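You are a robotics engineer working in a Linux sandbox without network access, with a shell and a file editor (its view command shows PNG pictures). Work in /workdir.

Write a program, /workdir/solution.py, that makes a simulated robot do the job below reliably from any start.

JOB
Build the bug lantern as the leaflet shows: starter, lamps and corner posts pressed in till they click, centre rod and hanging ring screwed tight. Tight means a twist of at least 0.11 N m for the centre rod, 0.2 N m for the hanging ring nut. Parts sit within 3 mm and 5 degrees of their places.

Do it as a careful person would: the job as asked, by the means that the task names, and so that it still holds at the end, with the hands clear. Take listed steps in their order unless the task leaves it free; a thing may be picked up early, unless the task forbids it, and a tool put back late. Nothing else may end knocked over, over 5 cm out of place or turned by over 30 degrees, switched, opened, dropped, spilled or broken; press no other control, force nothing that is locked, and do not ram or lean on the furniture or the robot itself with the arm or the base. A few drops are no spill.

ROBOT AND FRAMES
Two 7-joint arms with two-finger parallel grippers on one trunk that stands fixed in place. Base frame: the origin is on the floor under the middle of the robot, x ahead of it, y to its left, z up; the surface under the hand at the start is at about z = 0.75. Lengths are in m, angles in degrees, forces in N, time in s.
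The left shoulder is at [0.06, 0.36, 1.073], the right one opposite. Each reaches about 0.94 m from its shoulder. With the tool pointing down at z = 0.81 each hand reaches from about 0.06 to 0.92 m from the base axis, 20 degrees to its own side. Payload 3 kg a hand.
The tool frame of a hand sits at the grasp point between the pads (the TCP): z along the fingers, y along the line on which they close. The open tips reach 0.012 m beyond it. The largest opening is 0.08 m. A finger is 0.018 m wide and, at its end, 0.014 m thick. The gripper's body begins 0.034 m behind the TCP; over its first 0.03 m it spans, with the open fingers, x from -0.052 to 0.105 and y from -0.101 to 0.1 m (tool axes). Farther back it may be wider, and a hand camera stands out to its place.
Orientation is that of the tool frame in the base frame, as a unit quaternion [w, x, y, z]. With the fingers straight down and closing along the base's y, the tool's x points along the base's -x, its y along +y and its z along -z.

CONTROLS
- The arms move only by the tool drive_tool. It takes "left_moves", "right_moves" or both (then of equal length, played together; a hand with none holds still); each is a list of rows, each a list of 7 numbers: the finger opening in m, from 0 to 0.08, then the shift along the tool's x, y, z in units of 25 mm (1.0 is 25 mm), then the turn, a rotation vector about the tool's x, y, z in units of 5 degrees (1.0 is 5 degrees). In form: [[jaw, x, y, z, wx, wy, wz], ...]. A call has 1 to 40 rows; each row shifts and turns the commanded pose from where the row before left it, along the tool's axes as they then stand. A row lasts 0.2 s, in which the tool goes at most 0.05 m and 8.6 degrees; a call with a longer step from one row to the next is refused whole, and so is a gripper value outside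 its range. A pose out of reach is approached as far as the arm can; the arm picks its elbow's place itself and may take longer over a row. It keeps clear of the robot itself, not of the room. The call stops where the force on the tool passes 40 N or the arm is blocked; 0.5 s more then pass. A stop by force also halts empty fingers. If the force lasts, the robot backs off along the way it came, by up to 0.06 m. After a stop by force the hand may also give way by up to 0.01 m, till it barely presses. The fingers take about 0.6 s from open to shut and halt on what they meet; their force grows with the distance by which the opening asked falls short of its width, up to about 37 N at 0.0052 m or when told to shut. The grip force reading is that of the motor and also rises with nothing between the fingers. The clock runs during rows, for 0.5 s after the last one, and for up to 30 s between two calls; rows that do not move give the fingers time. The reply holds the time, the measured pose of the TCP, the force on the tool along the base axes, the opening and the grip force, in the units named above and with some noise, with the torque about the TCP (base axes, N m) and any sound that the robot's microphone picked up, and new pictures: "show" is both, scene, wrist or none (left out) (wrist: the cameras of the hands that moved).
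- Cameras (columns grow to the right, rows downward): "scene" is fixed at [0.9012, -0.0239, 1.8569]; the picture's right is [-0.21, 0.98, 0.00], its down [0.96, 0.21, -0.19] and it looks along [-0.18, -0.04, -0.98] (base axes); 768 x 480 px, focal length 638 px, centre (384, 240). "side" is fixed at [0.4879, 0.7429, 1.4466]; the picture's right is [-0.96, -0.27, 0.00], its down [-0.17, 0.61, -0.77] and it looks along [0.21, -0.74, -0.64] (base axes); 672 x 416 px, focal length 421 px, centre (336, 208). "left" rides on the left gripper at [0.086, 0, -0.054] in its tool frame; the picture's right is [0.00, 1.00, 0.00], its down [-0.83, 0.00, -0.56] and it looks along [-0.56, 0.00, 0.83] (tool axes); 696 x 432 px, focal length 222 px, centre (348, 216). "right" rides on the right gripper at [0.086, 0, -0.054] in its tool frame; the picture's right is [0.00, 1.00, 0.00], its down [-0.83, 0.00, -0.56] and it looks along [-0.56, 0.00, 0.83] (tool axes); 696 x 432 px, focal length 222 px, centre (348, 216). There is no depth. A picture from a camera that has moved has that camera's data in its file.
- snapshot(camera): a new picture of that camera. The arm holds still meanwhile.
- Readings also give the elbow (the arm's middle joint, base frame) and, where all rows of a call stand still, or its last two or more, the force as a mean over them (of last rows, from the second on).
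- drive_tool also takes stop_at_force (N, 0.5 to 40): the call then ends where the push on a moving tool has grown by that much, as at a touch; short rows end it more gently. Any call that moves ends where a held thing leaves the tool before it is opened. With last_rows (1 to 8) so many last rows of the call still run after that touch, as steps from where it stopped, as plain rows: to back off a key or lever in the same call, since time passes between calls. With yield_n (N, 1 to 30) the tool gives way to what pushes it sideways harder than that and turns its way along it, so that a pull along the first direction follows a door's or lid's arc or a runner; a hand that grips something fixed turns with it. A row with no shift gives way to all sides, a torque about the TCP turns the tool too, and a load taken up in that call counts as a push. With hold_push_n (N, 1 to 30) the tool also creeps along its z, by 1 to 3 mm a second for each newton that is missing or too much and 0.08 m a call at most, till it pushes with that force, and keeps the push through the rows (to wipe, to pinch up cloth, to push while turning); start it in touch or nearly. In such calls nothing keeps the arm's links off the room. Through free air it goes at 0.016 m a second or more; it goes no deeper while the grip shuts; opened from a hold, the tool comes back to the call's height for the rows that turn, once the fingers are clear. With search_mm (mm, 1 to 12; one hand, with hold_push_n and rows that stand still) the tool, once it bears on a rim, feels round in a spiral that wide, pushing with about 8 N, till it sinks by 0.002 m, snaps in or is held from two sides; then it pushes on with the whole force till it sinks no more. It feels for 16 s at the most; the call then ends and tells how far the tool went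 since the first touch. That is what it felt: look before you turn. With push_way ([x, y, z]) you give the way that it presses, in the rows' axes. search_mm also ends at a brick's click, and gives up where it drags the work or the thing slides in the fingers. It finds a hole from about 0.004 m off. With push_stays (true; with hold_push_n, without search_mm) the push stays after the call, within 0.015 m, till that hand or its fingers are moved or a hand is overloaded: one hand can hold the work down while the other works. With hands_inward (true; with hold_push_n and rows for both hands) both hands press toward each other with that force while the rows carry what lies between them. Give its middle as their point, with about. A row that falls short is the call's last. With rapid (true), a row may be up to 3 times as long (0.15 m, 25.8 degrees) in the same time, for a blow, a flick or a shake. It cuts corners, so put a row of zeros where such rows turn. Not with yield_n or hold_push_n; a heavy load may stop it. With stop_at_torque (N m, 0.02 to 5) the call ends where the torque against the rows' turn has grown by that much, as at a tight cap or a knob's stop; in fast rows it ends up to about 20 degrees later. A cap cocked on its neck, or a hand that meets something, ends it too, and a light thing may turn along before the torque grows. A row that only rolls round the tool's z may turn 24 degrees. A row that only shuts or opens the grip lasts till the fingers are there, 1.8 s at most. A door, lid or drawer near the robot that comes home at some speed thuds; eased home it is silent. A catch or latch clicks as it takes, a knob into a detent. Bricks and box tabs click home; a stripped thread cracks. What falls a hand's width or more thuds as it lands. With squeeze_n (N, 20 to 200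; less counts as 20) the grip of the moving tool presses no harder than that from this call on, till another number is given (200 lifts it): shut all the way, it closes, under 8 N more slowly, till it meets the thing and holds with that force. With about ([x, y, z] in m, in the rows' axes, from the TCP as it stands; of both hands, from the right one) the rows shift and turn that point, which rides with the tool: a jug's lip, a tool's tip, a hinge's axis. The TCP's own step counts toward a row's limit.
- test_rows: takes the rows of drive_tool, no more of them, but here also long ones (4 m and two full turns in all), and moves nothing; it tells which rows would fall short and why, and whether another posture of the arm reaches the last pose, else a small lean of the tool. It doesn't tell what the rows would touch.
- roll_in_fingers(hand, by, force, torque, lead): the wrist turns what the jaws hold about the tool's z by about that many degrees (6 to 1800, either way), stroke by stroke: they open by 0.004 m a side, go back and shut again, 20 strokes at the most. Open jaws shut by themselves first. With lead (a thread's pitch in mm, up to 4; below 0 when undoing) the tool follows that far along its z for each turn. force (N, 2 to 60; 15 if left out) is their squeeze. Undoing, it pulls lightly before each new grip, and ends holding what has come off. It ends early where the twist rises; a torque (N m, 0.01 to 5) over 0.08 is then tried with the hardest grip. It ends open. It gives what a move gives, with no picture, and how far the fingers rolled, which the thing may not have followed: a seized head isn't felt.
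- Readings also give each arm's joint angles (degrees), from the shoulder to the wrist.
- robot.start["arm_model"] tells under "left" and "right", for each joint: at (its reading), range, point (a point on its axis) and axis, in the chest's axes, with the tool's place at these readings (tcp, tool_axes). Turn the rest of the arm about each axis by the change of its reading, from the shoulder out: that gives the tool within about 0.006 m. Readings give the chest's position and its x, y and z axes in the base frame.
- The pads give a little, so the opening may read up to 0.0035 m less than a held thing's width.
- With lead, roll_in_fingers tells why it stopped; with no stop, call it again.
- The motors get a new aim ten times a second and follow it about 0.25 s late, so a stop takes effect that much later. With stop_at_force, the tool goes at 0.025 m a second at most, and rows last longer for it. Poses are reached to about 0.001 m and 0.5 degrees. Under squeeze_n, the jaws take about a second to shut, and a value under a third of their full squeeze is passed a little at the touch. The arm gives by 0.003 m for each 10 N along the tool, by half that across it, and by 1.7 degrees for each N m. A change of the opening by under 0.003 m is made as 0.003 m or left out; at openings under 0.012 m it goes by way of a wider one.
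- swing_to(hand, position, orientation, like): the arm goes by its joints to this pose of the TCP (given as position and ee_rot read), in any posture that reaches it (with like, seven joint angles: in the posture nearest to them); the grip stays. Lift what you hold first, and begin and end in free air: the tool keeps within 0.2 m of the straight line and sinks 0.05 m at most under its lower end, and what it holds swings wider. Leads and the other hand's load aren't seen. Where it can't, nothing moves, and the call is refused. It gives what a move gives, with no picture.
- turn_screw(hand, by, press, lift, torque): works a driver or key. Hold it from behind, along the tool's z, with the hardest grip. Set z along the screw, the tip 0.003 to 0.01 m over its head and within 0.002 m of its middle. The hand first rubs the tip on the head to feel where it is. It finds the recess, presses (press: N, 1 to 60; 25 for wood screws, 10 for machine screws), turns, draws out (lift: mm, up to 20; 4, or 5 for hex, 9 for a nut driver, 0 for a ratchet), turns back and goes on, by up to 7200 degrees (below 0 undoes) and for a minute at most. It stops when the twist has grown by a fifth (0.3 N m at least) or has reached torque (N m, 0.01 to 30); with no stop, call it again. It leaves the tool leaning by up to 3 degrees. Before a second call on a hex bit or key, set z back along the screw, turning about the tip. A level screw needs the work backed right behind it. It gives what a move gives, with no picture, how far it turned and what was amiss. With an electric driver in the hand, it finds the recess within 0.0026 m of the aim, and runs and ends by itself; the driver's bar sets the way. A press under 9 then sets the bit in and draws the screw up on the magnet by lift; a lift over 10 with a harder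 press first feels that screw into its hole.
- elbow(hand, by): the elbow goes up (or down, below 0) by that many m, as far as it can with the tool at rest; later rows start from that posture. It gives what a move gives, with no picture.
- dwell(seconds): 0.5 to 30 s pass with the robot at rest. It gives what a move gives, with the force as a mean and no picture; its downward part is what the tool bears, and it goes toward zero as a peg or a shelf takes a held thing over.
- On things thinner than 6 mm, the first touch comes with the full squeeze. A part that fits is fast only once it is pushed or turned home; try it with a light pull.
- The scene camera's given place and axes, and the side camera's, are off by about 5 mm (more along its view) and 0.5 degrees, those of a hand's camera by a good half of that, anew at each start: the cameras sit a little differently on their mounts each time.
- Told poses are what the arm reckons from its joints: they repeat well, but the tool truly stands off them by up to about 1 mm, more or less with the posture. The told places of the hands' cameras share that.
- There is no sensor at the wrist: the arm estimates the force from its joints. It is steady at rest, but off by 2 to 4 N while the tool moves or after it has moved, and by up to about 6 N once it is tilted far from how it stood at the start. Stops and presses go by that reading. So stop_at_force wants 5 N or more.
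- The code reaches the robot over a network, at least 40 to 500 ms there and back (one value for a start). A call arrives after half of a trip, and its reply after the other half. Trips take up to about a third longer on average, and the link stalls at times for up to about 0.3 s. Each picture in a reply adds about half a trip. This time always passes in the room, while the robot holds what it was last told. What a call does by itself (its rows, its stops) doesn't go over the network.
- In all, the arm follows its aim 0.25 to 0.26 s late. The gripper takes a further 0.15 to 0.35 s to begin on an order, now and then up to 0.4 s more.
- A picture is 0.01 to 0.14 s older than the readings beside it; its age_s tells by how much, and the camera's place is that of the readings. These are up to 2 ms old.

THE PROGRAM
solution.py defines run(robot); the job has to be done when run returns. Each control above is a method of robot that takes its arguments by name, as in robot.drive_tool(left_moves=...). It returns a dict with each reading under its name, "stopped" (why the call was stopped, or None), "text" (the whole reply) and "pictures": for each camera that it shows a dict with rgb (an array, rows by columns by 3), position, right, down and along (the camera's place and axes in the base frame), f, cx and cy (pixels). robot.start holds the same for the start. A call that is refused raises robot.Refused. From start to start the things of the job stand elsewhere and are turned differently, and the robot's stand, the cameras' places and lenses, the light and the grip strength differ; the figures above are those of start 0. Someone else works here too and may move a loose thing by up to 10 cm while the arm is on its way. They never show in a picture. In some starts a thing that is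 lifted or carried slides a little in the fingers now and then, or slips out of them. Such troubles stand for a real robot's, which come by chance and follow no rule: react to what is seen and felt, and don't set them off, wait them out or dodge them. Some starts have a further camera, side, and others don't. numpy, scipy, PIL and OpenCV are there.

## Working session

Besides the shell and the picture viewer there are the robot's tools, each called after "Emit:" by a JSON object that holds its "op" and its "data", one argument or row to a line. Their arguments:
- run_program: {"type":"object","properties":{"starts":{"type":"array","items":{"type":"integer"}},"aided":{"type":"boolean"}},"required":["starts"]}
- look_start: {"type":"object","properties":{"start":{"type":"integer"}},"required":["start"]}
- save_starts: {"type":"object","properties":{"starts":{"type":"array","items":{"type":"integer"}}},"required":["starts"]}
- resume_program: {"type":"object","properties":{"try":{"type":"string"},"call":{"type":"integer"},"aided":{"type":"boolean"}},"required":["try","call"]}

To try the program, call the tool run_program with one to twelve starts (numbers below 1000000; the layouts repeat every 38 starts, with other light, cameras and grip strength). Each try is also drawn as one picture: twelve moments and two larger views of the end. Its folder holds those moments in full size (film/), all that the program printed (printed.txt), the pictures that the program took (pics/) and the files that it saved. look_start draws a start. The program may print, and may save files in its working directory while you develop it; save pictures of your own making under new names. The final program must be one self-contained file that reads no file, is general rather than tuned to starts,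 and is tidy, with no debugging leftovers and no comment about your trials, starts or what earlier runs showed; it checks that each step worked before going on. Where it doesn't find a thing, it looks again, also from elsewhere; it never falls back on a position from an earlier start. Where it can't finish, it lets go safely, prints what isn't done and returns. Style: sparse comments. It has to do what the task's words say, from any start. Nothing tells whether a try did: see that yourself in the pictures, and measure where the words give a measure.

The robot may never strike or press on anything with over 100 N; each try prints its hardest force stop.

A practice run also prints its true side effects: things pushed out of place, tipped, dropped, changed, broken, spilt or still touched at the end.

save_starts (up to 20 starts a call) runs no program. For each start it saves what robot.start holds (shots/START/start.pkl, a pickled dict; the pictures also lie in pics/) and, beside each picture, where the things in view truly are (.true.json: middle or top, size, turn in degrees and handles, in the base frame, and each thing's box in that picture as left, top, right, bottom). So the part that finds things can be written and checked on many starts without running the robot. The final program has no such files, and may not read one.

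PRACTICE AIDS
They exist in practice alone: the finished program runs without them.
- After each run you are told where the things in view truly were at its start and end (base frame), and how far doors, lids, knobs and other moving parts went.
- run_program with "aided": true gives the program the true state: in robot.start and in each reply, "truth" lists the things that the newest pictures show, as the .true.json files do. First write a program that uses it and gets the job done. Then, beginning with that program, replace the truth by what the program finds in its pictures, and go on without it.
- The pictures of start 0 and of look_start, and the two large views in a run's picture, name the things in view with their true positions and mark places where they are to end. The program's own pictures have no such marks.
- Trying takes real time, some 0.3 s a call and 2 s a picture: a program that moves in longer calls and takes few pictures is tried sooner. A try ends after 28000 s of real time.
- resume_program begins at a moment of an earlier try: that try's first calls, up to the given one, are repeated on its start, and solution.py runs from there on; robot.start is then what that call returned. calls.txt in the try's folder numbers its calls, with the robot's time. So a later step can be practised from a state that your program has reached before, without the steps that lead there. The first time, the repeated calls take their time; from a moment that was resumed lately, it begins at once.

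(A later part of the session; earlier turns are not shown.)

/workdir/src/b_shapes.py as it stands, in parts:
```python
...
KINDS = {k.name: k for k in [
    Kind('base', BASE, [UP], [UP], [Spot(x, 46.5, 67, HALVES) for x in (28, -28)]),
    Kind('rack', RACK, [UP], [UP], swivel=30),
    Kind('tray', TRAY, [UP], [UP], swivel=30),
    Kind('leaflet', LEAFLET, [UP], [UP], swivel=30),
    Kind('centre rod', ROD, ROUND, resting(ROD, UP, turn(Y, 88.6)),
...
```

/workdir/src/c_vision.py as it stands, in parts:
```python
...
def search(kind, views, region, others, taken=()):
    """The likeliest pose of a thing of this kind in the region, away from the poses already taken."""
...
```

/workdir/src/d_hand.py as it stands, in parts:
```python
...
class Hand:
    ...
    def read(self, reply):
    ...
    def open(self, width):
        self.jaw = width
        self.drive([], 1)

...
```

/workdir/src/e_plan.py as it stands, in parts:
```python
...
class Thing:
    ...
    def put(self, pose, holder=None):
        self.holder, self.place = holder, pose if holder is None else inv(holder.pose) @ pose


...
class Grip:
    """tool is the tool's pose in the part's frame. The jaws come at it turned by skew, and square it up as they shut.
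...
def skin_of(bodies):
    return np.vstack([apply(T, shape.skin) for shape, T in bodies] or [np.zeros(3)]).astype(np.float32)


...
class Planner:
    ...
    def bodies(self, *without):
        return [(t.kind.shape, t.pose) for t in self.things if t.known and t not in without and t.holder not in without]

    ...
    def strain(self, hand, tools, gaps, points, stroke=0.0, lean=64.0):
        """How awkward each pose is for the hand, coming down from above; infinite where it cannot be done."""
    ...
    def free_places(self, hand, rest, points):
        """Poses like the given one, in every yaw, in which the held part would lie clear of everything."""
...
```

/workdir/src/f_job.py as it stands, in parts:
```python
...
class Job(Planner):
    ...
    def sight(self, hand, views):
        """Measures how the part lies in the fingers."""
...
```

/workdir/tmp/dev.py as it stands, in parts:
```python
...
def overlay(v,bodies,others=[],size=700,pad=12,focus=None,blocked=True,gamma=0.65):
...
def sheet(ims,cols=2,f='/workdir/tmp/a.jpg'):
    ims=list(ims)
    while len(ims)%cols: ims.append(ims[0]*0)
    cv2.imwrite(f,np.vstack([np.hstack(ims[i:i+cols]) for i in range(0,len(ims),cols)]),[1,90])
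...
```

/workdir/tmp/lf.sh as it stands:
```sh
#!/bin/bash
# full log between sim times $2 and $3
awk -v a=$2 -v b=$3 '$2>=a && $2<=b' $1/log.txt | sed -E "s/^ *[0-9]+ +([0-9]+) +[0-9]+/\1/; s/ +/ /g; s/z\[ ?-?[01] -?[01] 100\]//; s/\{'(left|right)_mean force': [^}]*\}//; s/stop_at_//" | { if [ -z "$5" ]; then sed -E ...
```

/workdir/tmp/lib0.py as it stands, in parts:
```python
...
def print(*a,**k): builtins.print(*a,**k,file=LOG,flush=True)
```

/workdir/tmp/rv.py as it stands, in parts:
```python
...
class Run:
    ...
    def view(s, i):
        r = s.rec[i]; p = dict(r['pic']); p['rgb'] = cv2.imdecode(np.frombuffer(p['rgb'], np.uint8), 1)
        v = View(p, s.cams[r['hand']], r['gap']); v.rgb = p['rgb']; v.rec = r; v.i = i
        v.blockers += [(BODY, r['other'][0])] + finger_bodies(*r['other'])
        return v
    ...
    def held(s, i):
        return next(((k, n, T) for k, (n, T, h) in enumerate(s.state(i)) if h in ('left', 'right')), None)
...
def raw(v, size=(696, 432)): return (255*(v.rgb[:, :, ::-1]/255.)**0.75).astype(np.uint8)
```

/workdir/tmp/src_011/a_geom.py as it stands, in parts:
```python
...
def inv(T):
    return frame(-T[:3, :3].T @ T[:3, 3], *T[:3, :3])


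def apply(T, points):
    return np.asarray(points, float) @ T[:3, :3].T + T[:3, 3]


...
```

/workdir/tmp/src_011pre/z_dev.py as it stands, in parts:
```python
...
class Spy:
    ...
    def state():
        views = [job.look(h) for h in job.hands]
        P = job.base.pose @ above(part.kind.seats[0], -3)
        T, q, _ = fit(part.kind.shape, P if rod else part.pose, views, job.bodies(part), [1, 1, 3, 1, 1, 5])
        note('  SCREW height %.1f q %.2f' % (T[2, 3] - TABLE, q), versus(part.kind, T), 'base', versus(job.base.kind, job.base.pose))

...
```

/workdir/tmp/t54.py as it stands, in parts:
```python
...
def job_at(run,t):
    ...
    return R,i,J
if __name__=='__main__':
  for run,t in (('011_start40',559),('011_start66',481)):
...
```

View /workdir/tmp/a.jpg

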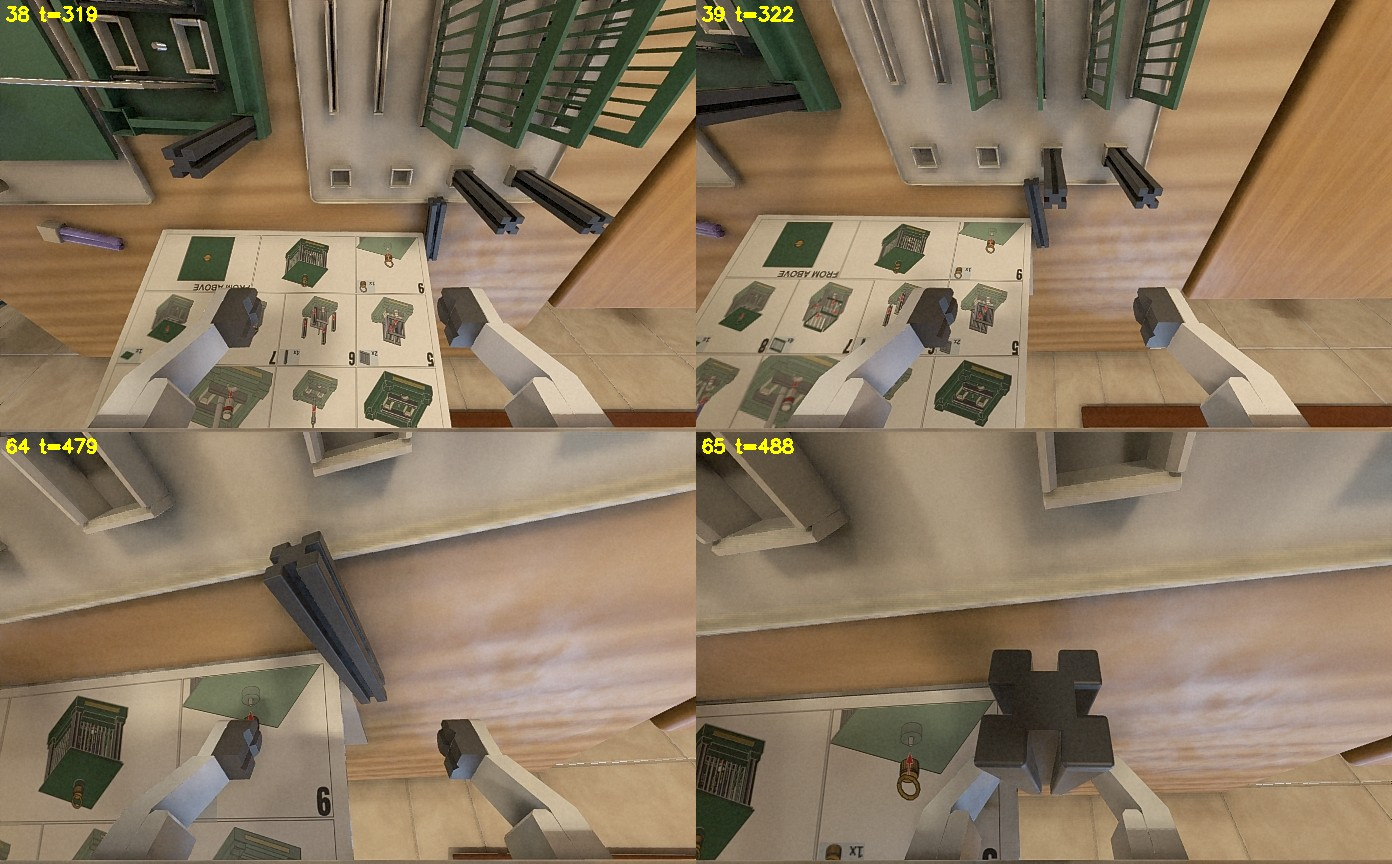

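```bash
cd /workdir; tmp/lf.sh runs/013_start10 405 427 150 | grep -v 'view\|sight0' | head -24; tmp/lf.sh runs/013_start10 474 520 150 | grep 'PLACE\|lowered\|felt\|line up\|sight1\|PICK\|DONE' | head; cd tmp; cat > t64.py <<'E'
exec(open('t54.py').read().split("if __name__")[0])
R,i,J=job_at('013_start11',489); h=J.hands[0]
v=R.view(i); k,n,T=R.held(i); p=J.things[k]; h.pose=v.tool; p.put(T,h); h.part=p; h.grip=Grip(inv(p.place),p.kind.spots[2],0)
h.source=R.state(i-1)[k][1]
pts=skin_of(J.bodies(p))
P=list(J.free_places(h,h.source,pts)); print(len(P)); 
tools=np.reshape(P,(-1,4,4))@h.grip.tool
print(J.strain(h,tools,np.full(len(P),26),pts)); print([ (T[:3,3],100*T[:3,2]) for T in tools[:3]]); print(h.source, h.grip.tool)
E
OMP_NUM_THREADS=1 python3 t64.py
```

```text
414 #206 l drive 6 {'hold_push_n': 9, 'search_mm': 5, 'push_way': [-0.023958407292923978, 0.00734212481612187, 0.999685994661909]} [717.3 3.8 990.1] F
415 #207 l drive 3 {'force': 6} [717.4 5.4 990. ] F [4.9, -0.9, 3.0] T [0.25, 0.07, -0.03] gap 2.9/38 stopped in row 1 (left hand): the force on the t
415 felt 95.7 [-1. 3.5]
416 #208 l drive 3 [ 716.1 5.8 1007.3] F [1.8, 1.3, -0.7] T [-0.16, 0.18, 0.08] gap 2.9/38 
416 refit base 0.94 [652.1 0.7 749.7]  yaw -91.2 ERR [-0.8 -0.3 -1.3] tilt 0.1/0 yaw -91.2/-91.0
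416 watcher [-0.9 1.5 -0.1 0. 0. 0.1] 0.88
416 sight1 0.67 [-0.3 -0.1 0. -1.4 6.5 -0. ] ERR [-0.7 0.4 -0.7] tilt 11.9/12 yaw -87.0/-87.0
416 line up [ 2.7 -5.9 -113.8] 7.5
419 #211 l drive 3 [ 719.7 -0.1 1008.5] F [1.7, 1.3, -1.6] T [-0.17, 0.15, 0.13] gap 2.9/38 
419 refit base 0.83 [652.2 0.6 749.7]  yaw -91.3 ERR [-0.8 -0.4 -1.3] tilt 0.1/0 yaw -91.3/-91.0
419 watcher [-0.5 1.5 0. 0. 0. 0.4] 0.87
419 sight1 0.72 [-4.3 -0. 0.5 -1.3 7.2 -0.1] ERR [-0. -3.9 -0.5] tilt 6.4/6 yaw -91.1/-91.0
419 line up [ -0.5 4.4 -115.2] 6.4
421 #214 l drive 3 [ 718.3 4.9 1006.5] F [1.5, 1.9, -0.6] T [-0.18, 0.05, 0.19] gap 2.9/38 
421 refit base 0.85 [652.7 0.2 749.8]  yaw -91.3 ERR [-0.3 -0.8 -1.2] tilt 0.1/0 yaw -91.3/-91.0
421 watcher [-1.3 0.9 -0.1 0. 0. 0.5] 0.93
421 sight1 0.73 [-2.3 1. 0.7 0.7 1. -0.1] ERR [ 0.2 -4.7 -0.5] tilt 1.4/0 yaw -91.3/-91.0
421 line up [ 0.2 0.6 -112.8] 0.5
423 #217 l drive 3 [ 719. 5.8 1007.5] F [1.1, 2.3, -0.7] T [-0.23, 0.03, -0.01] gap 2.9/38 
424 #218 l drive 3 {'force': 6} [719.1 5.5 999.7] F [1.0, 1.3, 0.7] T [-0.18, 0.15, 0.09] gap 2.9/38 stopped in row 1 (left hand): the force on the to
426 #219 l drive 3 {'force': 6} [718.8 5.2 999.5] F [0.8, 1.7, -0.8] T [-0.28, 0.07, 0.04] gap 2.9/38 stopped in row 1 (left hand): the force on the t
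426 lowered 105.3
474 PLACE guard panel left [-66. 0. 44.] early 0 cost 4.0 lean 10 room 12.0 [ 24. 37. 1. 90. 3. 63. -157.]
479 sight1 0.66 [ 3.4 0.2 -0.1 1.8 9.4 -0. ] ERR [-0.7 0. -0.4] tilt 6.6/6 yaw 178.4/179.0
479 line up [ -1.1 1. -127.7] 6.7
481 sight1 0.65 [-0.1 -1.3 -0.5 -1.4 0.4 1.1] ERR [0.2 0.4 0.5] tilt 1.9/2 yaw 178.2/179.0
481 line up [ 0.2 -0.3 -113.3] 0.2
486 lowered 105.7
505 felt 94.5 [4.6 1. ]
506 sight1 0.64 [ 0.6 -0.4 -1.4 -2. -10.2 -0.1] ERR [ 0.7 -0.8 0.2] tilt 10.8/11 yaw -176.7/-177.0
506 line up [ -4.9 -1. -115. ] 11.7
509 sight1 0.73 [ 0.1 0. 0.1 0.2 -0.1 0.2] ERR [ 0.5 -0.3 0.4] tilt 0.1/1 yaw 178.7/179.0
54
[inf inf inf inf inf inf inf inf inf inf inf inf inf  5. inf inf inf inf inf inf inf inf inf inf inf inf inf inf inf inf inf inf inf inf inf inf inf inf inf inf inf inf inf inf inf inf inf inf inf
 inf inf inf inf inf]
[(array([815., 106., 765.]), array([ 26.,   3., -97.])), (array([815.,  10., 765.]), array([ 26.,   3., -97.])), (array([815.,  58., 765.]), array([ 26.,   3., -97.]))]
[[  0.  -0.   1. 826.]
 [ -0.   1.   0. 344.]
 [ -1.  -0.   0. 760.]
 [  0.   0.   0.   1.]] [[ 0. -0.  1. -4.]
 [-0.  1. -0. -0.]
 [-1. -0.  0. 60.]
 [ 0.  0.  0.  1.]]
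```

```bash
cd /workdir; tmp/lf.sh runs/013_start10 370 400 150 | grep -v 'sight0' | head -30; tmp/lf.sh runs/013_start10 479 530 150 | grep 'lowered\|felt\|line up\|sight1\|DONE\|base\|watcher\|view' | tail -22
```

```text
370 #188 l drive 1 [586.2 -65.1 883.5] F [2.2, 0.5, -0.6] T [0.02, 0.03, 0.13] gap 20.0/38 
370 pressed 1
371 #189 l drive 1 [586.4 -64.9 883.4] F [2.4, 1.2, -0.9] T [-0.11, 0.13, 0.16] gap 25.9/0 
372 #190 l drive 3 [585.6 -65. 928.5] F [1.9, 1.0, 0.4] T [-0.04, 0.13, 0.14] gap 25.9/0 
372 view 52 left
372 view 53 right
372 showing corner post 1.27 ERR [-0.8 0.5 -0.2] tilt 0.1/0 yaw -1.3/-2.0
372 DONE corner post
372 PICK guard panel left spot(0,100,w3) at [ 0. 0. 100.] along [ -0. 0. -100.] x [-100. 0. -0.] skew 0 drag None cost 4.0 lean 0 [ -4. 28. -0. 114. -
380 #193 l drive 20 [667.2 407.9 908.9] F [1.2, 1.4, -0.3] T [-0.15, 0.05, 0.1] gap 79.5/0 
380 view 54 left
380 refit rack 1.02 [706.5 279.8 749.7]  yaw -0.0 
380 showing guard panel 1.19 ERR [-1.2 -0.3 -0. ] tilt 0.2/0 yaw -0.0/0.0
380 #195 test every row is in reach
383 #196 l drive 1 [667.1 407.9 908.9] F [1.2, 1.4, -0.3] T [-0.16, 0.04, 0.08] gap 15.4/0 
383 #197 l drive 1 [665.4 407.3 898.9] F [1.5, 0.5, 0.3] T [-0.12, 0.13, 0.09] gap 15.4/0 
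386 #198 l drive 1 {'force': 8} [664.9 407.7 854. ] F [1.5, 0.6, -0.3] T [-0.03, 0.06, 0.15] gap 15.4/0 
387 #199 l drive 1 [664.3 408.4 854. ] F [1.7, -0.1, 0.1] T [-0.01, 0.2, 0.12] gap 2.7/38 
387 PLACE guard panel left [ 0. 66. 44.] early 0 cost 3.0 lean 0 room 12.0 [ 29. 48. 0. 73. 0. 60. -63.]
392 #200 l drive 23 [ 720.3 0.4 1019.1] F [2.9, 1.1, -1.2] T [-0.09, 0.16, 0.19] gap 2.7/37 
392 view 55 left
392 view 56 right
392 refit base 0.86 [652.2 0.6 749.7]  yaw -91.4 ERR [-0.7 -0.3 -1.3] tilt 0.1/0 yaw -91.4/-91.0
392 watcher [-0.9 1.3 -0.2 -0. 0. 0.2] 0.89
392 sight1 0.71 [-3.6 0.2 -0.3 -0.5 -1. 0.2] ERR [ 0.3 -4. 0.8] tilt 1.3/1 yaw -91.4/-91.0
392 line up [ -1.6 1.5 -125.2] 1.6
395 #203 l drive 3 [ 718.7 2.1 1007.7] F [2.4, -0.5, -0.3] T [-0.02, 0.17, 0.09] gap 2.7/38 
396 #204 l drive 3 {'force': 6} [718.4 2. 998.5] F [0.5, 0.3, -1.2] T [0.08, 0.02, 0.08] gap 2.7/39 stopped in row 1 (left hand): the force on the too
397 #205 l drive 3 {'force': 6} [718.3 1.9 998.4] F [0.3, -0.9, -1.1] T [0.17, 0.03, 0.05] gap 2.7/38 stopped in row 1 (left hand): the force on the t
397 lowered 104.1
481 watcher [-0.7 0.9 -0.3 -0. 0. 0.1] 0.94
481 sight1 0.65 [-0.1 -1.3 -0.5 -1.4 0.4 1.1] ERR [0.2 0.4 0.5] tilt 1.9/2 yaw 178.2/179.0
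481 line up [ 0.2 -0.3 -113.3] 0.2
486 lowered 105.7
505 felt 94.5 [4.6 1. ]
506 view 71 left
506 view 72 right
506 refit base 0.85 [652.9 0.6 750.2]  yaw -91.1 ERR [-0.1 -0.4 -0.8] tilt 0.1/0 yaw -91.1/-91.0
506 watcher [-0.3 1.1 -0.4 0. 0. 0.3] 0.9
506 sight1 0.64 [ 0.6 -0.4 -1.4 -2. -10.2 -0.1] ERR [ 0.7 -0.8 0.2] tilt 10.8/11 yaw -176.7/-177.0
506 line up [ -4.9 -1. -115. ] 11.7
509 view 73 left
509 view 74 right
509 refit base 0.89 [652.5 0.8 750.2]  yaw -91.1 ERR [-0.5 -0.2 -0.8] tilt 0.1/0 yaw -91.1/-91.0
509 watcher [-0.5 1.2 -0.4 -0. 0. 0.3] 0.87
509 sight1 0.73 [ 0.1 0. 0.1 0.2 -0.1 0.2] ERR [ 0.5 -0.3 0.4] tilt 0.1/1 yaw 178.7/179.0
509 line up [ 0.4 0.2 -114.2] 0.2
516 lowered -0.2
519 view 75 left
519 view 76 right
519 DONE guard panel
525 view 77 left
```

```bash
cd /workdir; cat > tmp/t65.py <<'E'
import re,glob,collections,numpy as np,sys
S=collections.defaultdict(list);bad=[]
for f in sorted(glob.glob('/workdir/runs/%s_*/log.txt'%sys.argv[1])):
    cur=None
    for l in open(f):
        m=re.search(r'PLACE (.*?) (left|right)',l)
        if m: cur=m[1];n=0;sg=[]
        m=re.search(r'sight(\d) ([\d.]+) .*ERR \[([^\]]*)\]',l)
        if m and cur: sg.append((float(m[2])-0.05*int(m[1]),int(m[1]),np.array(m[3].split(),float)))
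        if 'line up' in l and sg: last=max(sg,key=lambda s:s[0]);sg=[]
        m=re.search(r'lowered (\S+)',l)
        if m and cur:
            v=float(m[1]);S[cur].append((n,v>5))
            if v>5 and n==0: bad.append((f.split('/')[-2],l.split()[1],cur,v,'k',last[1],'q %.2f'%last[0],last[2]))
            n+=1
for k,v in S.items(): print(k,'first',sum(a==0 for a,b in v),'bad',sum(a==0 and b for a,b in v),'later',sum(a>0 for a,b in v),'bad',sum(a>0 and b for a,b in v))
for b in bad: print(*b)
E
python3 tmp/t65.py '01[123]'; cd tmp; cat > t66.py <<'E'
exec(open('/workdir/tmp/rv.py').read())
R=Run(sys.argv[1]); i=int(sys.argv[2]); nxt=int(sys.argv[3])
k,n,T=R.held(i); 
v=R.view(i); w=R.view(i+1)
k2,n2,T2=R.held(nxt); P=v.tool@inv(R.view(nxt).tool)@T2
foc=apply(T,KINDS[n].shape.skin)
sheet([overlay(u,[(KINDS[n].shape,Q)],R.bodies(i,(k,)),focus=foc,size=600) for Q in (T,) for u in (v,w)])
E
OMP_NUM_THREADS=1 python3 t66.py 013_start10 55 57
```

```text
centre rod first 23 bad 4 later 0 bad 0
starter first 26 bad 11 later 5 bad 2
lamp first 43 bad 15 later 3 bad 1
wire grid first 64 bad 5 later 0 bad 0
corner post first 118 bad 26 later 3 bad 2
guard panel first 98 bad 29 later 12 bad 4
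roof first 21 bad 7 later 0 bad 0
hanging ring first 17 bad 1 later 0 bad 0
011_start40 379 starter 10.1 k 0 q 0.75 [ 1.3 -1.1 -2.5]
011_start42 518 lamp 14.5 k 0 q 0.55 [-0.   2.8  0.5]
011_start45 376 starter 9.7 k 0 q 0.76 [ 0.4  0.3 -1.4]
011_start45 468 lamp 13.9 k 0 q 0.59 [ 0.7 -0.2 -0.6]
011_start45 673 lamp 13.7 k 0 q 0.69 [1.1 0.4 0.4]
011_start45 725 wire grid 9.0 k 0 q 0.72 [-0.4 -1.2 -0.8]
011_start45 799 corner post 14.0 k 0 q 0.80 [-0.4 -0.6 -0.2]
011_start45 863 corner post 13.5 k 0 q 0.76 [-0.1 -0.2 -0.7]
011_start45 904 corner post 13.5 k 0 q 0.61 [ 0.4 -0.7 -0.7]
011_start45 945 guard panel 105.9 k 0 q 0.74 [ 0.5 -1.1 -0.6]
011_start45 995 guard panel 104.5 k 0 q 0.70 [ 0.2  0.4 -0.6]
011_start45 1040 guard panel 105.1 k 0 q 0.87 [ 0.5 -0.5 -0.9]
011_start45 1084 guard panel 104.0 k 0 q 0.85 [-0.2 -0.  -0.4]
011_start51 196 centre rod 6.3 k 0 q 0.72 [ 1.1  0.  -0.3]
011_start51 455 starter 7.6 k 0 q 0.75 [ 0.5 -0.1 -1.6]
011_start51 874 corner post 12.9 k 0 q 0.66 [-0.3 -2.2 -0.2]
011_start51 945 corner post 13.1 k 0 q 0.64 [-0.8 -0.8  0.1]
011_start51 1015 corner post 13.4 k 0 q 0.61 [ 0.  -0.7 -0. ]
011_start51 1060 guard panel 104.8 k 0 q 0.66 [-0.1 -0.3 -0.6]
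011_start51 1123 guard panel 106.1 k 0 q 0.69 [-0.8 -0.   0. ]
011_start51 1249 roof 41.2 k 0 q 0.66 [ 0.4 -0.1  0.2]
011_start53 180 centre rod 6.4 k 0 q 0.64 [ 1.2  0.4 -0.5]
011_start53 406 starter 10.2 k 0 q 0.78 [ 0.8  0.4 -1.5]
011_start53 895 lamp 13.6 k 0 q 0.63 [2.1 1.5 0.2]
011_start53 1698 wire grid 15.2 k 0 q 0.68 [-0.9 -0.7  0.1]
011_start53 1771 corner post 13.9 k 0 q 0.66 [-1.3 -3.5 -1.2]
011_start53 1811 corner post 11.9 k 0 q 0.57 [-0.9 -3.3 -1.5]
011_start53 1954 corner post 13.0 k 0 q 0.46 [-1.  -1.  -0.1]
011_start53 2041 guard panel 102.8 k 0 q 0.62 [-2.3 -2.6 -1.9]
011_start53 2087 guard panel 103.8 k 0 q 0.80 [-2.4 -1.4 -0.7]
011_start53 2135 guard panel 102.5 k 1 q 0.77 [-1.1 -1.2 -2.3]
011_start53 2204 roof 39.0 k 0 q 0.84 [ 1.8 -0.5  0.6]
011_start53 2301 hanging ring 5.5 k 0 q 0.84 [ 1.8 -0.5  0.6]
011_start59 213 centre rod 6.1 k 0 q 0.76 [ 0.3 -0.2 -0.6]
011_start59 502 starter 10.0 k 0 q 0.75 [0.5 0.5 0. ]
011_start59 674 starter 10.1 k 0 q 0.81 [ 0.7 -1.  -0.7]
011_start59 1044 lamp 12.9 k 0 q 0.68 [-0.8 -0.7  0.6]
011_start59 1181 corner post 13.4 k 0 q 0.68 [-0.4 -0.9 -0.7]
011_start59 1234 corner post 13.8 k 0 q 0.72 [-0.7  0.1 -0.7]
011_start59 1283 corner post 12.8 k 0 q 0.77 [-0.1 -0.1 -0.4]
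011_start59 1347 corner post 13.9 k 0 q 0.63 [-0.  -0.2 -0.2]
011_start59 1454 guard panel 105.2 k 0 q 0.68 [-0.7  0.2 -0.5]
011_start59 1514 guard panel 26.2 k 0 q 0.87 [-1.2  0.1  0.5]
011_start59 1580 guard panel 105.6 k 0 q 0.86 [-1.4  0.6  0.4]
011_start67 196 centre rod 6.1 k 0 q 0.71 [-1.7  0.2 -0.9]
011_start67 766 starter 9.8 k 0 q 0.77 [-2.1  0.2 -0.8]
011_start67 1029 lamp 13.2 k 0 q 0.73 [-1.1  0.5  0.1]
011_start67 1177 lamp 13.4 k 0 q 0.67 [-2.8 -0.1 -0.2]
011_start67 1244 wire grid 5.4 k 0 q 0.81 [ 1.2  0.8 -0. ]
011_start67 1356 corner post 13.4 k 0 q 0.55 [ 1.4  1.2 -0.6]
011_start67 1410 corner post 13.0 k 0 q 0.65 [ 1.4 -0.9 -0.4]
011_start67 1469 corner post 13.4 k 0 q 0.69 [ 1.5  0.3 -0.6]
011_start67 1564 guard panel 102.1 k 0 q 0.73 [ 1.6  0.7 -0.6]
011_start67 1610 guard panel 105.6 k 0 q 0.82 [ 1.3  1.1 -0.3]
011_start67 1684 guard panel 105.1 k 0 q 0.67 [ 1.7  0.7 -0.4]
011_start67 1737 guard panel 104.4 k 0 q 0.69 [ 1.2  0.8 -0.1]
011_start68 416 starter 8.3 k 0 q 0.84 [-0.1  2.  -1. ]
011_start71 412 starter 10.3 k 0 q 0.70 [-1.2 -0.5 -0.2]
011_start71 458 lamp 13.8 k 0 q 0.55 [-0.9 -0.   0.9]
011_start71 612 lamp 12.7 k 0 q 0.68 [-1.  -0.2  0.1]
011_start71 671 wire grid 8.6 k 0 q 0.71 [ 0.   0.4 -0.9]
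011_start71 936 corner post 12.7 k 0 q 0.66 [-0.4 -2.3 -1. ]
011_start71 981 corner post 12.9 k 0 q 0.72 [-0.1 -0.7 -1.3]
011_start71 1018 corner post 13.2 k 0 q 0.70 [-0.4 -0.4 -0.2]
011_start71 1067 corner post 13.8 k 0 q 0.77 [ 0.4 -1.3 -0.8]
011_start71 1112 guard panel 106.4 k 0 q 0.78 [-0.3  1.7 -0.1]
011_start71 1186 guard panel 103.2 k 0 q 0.79 [-0.2  0.3  0.1]
011_start71 1230 guard panel 103.6 k 0 q 0.72 [-0.1  1.1 -0. ]
011_start71 1287 guard panel 100.3 k 0 q 0.84 [ 0.1 -0.  -0.1]
011_start76 692 lamp 12.1 k 0 q 0.70 [-0.5  0.6  0.5]
011_start76 1082 roof 37.4 k 0 q 0.70 [-1.   0.3 -0.2]
011_start77 378 starter 10.1 k 0 q 0.85 [-0.5 -1.1 -1.4]
011_start77 477 lamp 14.0 k 0 q 0.65 [-0.1 -0.7 -0.2]
011_start77 707 lamp 12.8 k 0 q 0.67 [ 0.  -0.7 -0.4]
011_start77 821 wire grid 10.5 k 0 q 0.76 [-0.8 -1.5 -0.8]
011_start77 871 corner post 13.7 k 0 q 0.71 [-0.4  0.4  0.3]
011_start77 982 corner post 13.7 k 0 q 0.57 [-0.7  0.5  0.3]
011_start77 1020 corner post 13.6 k 0 q 0.53 [-0.   0.1  0.6]
011_start77 1062 guard panel 105.3 k 0 q 0.76 [-1.2 -0.1 -0.4]
011_start77 1102 guard panel 105.3 k 0 q 0.73 [-1.2 -0.4 -0.1]
011_start77 1154 guard panel 105.2 k 0 q 0.86 [-0.1 -0.2  0.4]
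011_start77 1202 guard panel 15.8 k 0 q 0.85 [-0.5 -0.7 -0.3]
012_start101 690 lamp 13.8 k 0 q 0.61 [1.  0.4 0.5]
012_start103 563 lamp 12.4 k 0 q 0.58 [-1.4 -1.5 -1. ]
012_start110 932 guard panel 105.0 k 0 q 0.77 [-0.4  2.2  2.4]
012_start110 1029 roof 24.7 k 0 q 0.67 [-1.   0.5 -0.5]
012_start113 474 lamp 11.7 k 0 q 0.62 [-0.4  0.9  0.5]
012_start80 373 starter 7.6 k 0 q 0.75 [ 1.1  1.2 -0.7]
012_start80 1034 roof 24.8 k 0 q 0.60 [0.8 0.9 0.4]
012_start81 821 guard panel 105.6 k 0 q 0.80 [0.4 2.4 2.3]
012_start82 731 corner post 13.7 k 0 q 0.60 [-0.7 -2.8  0.2]
012_start85 1004 roof 25.5 k 0 q 0.43 [ 0.1 -1.7  0.4]
012_start90 757 corner post 12.9 k 0 q 0.74 [-1.4  1.  -0.8]
012_start98 935 roof 10.3 k 0 q 0.67 [ 1.  -0.2 -0.7]
013_start10 397 guard panel 104.1 k 0 q 0.69 [ 0.3 -2.6 -0.1]
013_start10 486 guard panel 105.7 k 0 q 0.66 [0.  1.1 0.3]
013_start12 423 guard panel 105.0 k 0 q 0.74 [-0.1  0.1 -0.7]
013_start6 332 corner post 12.7 k 0 q 0.65 [-0.6 -0.9 -0.4]
```

View /workdir/tmp/a.jpg

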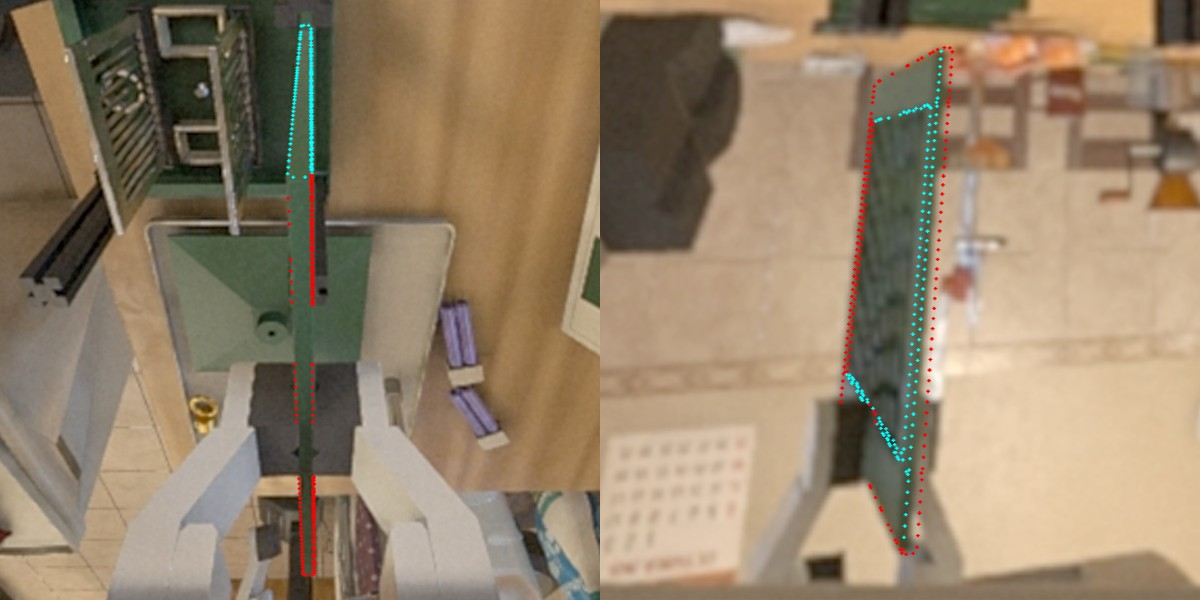

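```bash
cd /workdir; for s in 5 6 9 10 4; do grep TRUTH runs/013_start$s/log.txt | python3 -c "
import sys,re
for l in sys.stdin:
    for t in eval(l[l.index('['):]):
        if t['tilt']>3: print($s,l.split()[1],t['name'],t['centre'],t['yaw'],t['tilt'])"; done; cd tmp; cat > t60.py <<'E'
exec(open('/workdir/tmp/rv.py').read())
ims=[];RS={}
for a in sys.argv[1:]:
    if 'start' in a: R=RS.get(a) or RS.setdefault(a,Run(a)); name=a; continue
    if a[0]=='t': i=min(range(len(R)),key=lambda k:abs(R.rec[k]['t']-float(a[1:])))
    else: i=int(a)%len(R)
    v=R.view(i); im=raw(v)[:330,60:636].copy(); cv2.putText(im,'%s %d t=%.0f'%(name[4:],i,v.rec['t']),(5,20),0,0.6,(0,255,255),2); ims.append(im)
sheet(ims)
E
OMP_NUM_THREADS=1 python3 t60.py 013_start10 -5 -4 013_start5 -5 16 013_start6 17 013_start9 17
```

```text
5 192 centre rod [0.749, -0.178, 0.826] 6.0 48
5 364 corner post [0.755, 0.482, 0.764] -80.0 90
6 188 centre rod [0.714, -0.217, 0.763] -47.0 89
9 196 centre rod [0.723, -0.272, 0.763] -102.0 88
9 479 guard panel [0.666, 0.405, 0.806] 0.0 4
10 560 guard panel [0.665, 0.311, 0.806] 0.0 4
10 560 guard panel [0.677, 0.294, 0.804] 0.0 19
4 296 corner post [0.797, 0.347, 0.764] -140.0 90
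```

View /workdir/tmp/a.jpg

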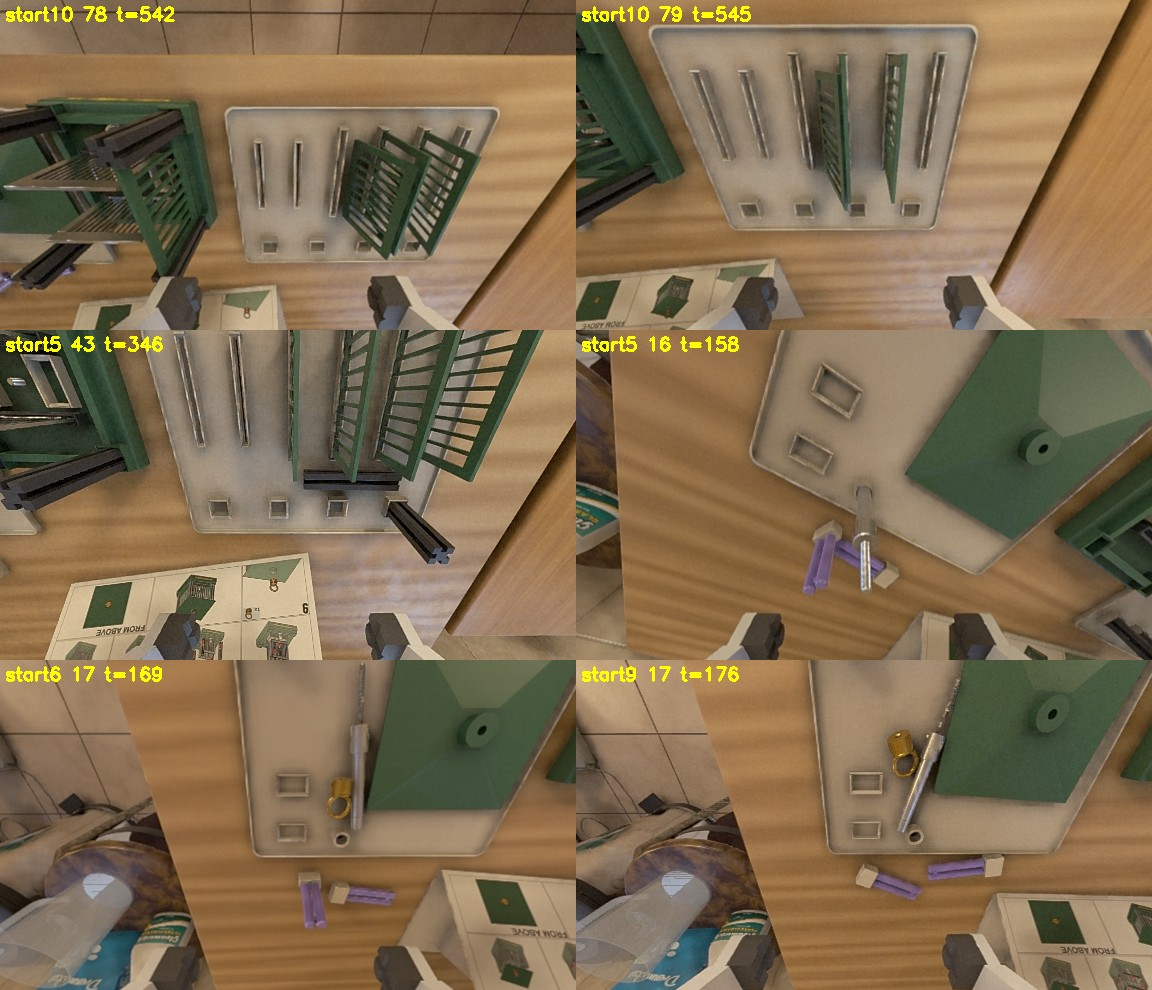

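```bash
cd /workdir; ls; ls src tmp | head -150; wc src/*.py; cat tmp/build.sh
```

```text
__pycache__
pics
runs
shots
solution.py
src
start0
tmp
src:
a_geom.py
b_shapes.py
c_vision.py
d_hand.py
e_plan.py
f_job.py
y_drop.py
z_dev.py

tmp:
a.jpg
a.png
b.jpg
ba.py
build.sh
c.py
collect.py
dev.py
dims.py
e1.py
e2.py
e3.py
e4.py
e5.py
e6.py
ed.py
geo.py
kin.py
lampsonly.py
lf.sh
lg.sh
lib0.py
m0.jpg
m12.jpg
m24.jpg
m36.jpg
mock
mock.py
mont.py
o1.txt
o2.txt
obs305.pkl
obs309.pkl
obs326.pkl
obs332.pkl
pl.py
prof
ring0.pkl
ring1.pkl
ring19.pkl
ring2.pkl
ring21.pkl
ring26.pkl
ring28.pkl
ring29.pkl
ring3.pkl
ring36.pkl
ring4.pkl
ring5.pkl
ringsA.pkl
ringsB.pkl
rv.py
show.py
solution_old_experiment.py
src_010
src_011
src_011pre
src_skew
src_v1
states
t1.py
t10.py
t11.py
t12.py
t13.py
t14.py
t2.py
t20.py
t21.py
t22.py
t23.py
t3.py
t30.py
t31.py
t32.py
t33.py
t34.py
t35.py
t36.py
t37.py
t38.py
t39.py
t4.py
t40.py
t41.py
t42.py
t43.py
t44.py
t45.py
t5.py
t50.py
t51.py
t52.py
t53.py
t54.py
t55.py
t56.py
t57.py
t58.py
t59.py
t6.py
t60.py
t61.py
t62.py
t63.py
t64.py
t65.py
t66.py
t7.py
t8.py
t9.py
truth.py
   206    995   7734 src/a_geom.py
   189   1423   9175 src/b_shapes.py
   346   2611  19510 src/c_vision.py
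   181    995   8461 src/d_hand.py
   378   2919  22568 src/e_plan.py
   545   2713  25336 src/f_job.py
    41    179   1851 src/y_drop.py
   147    721   6403 src/z_dev.py
  2033  12556 101038 total
#!/bin/bash
cd /workdir
if [ "$1" = final ]; then cat src/[a-f]_*.py | grep -v '# dev$' > solution.py; else cat src/[a-f]_*.py src/z_dev.py $1 > solution.py; fi
python3 -m py_compile solution.py && wc -l solution.py
```

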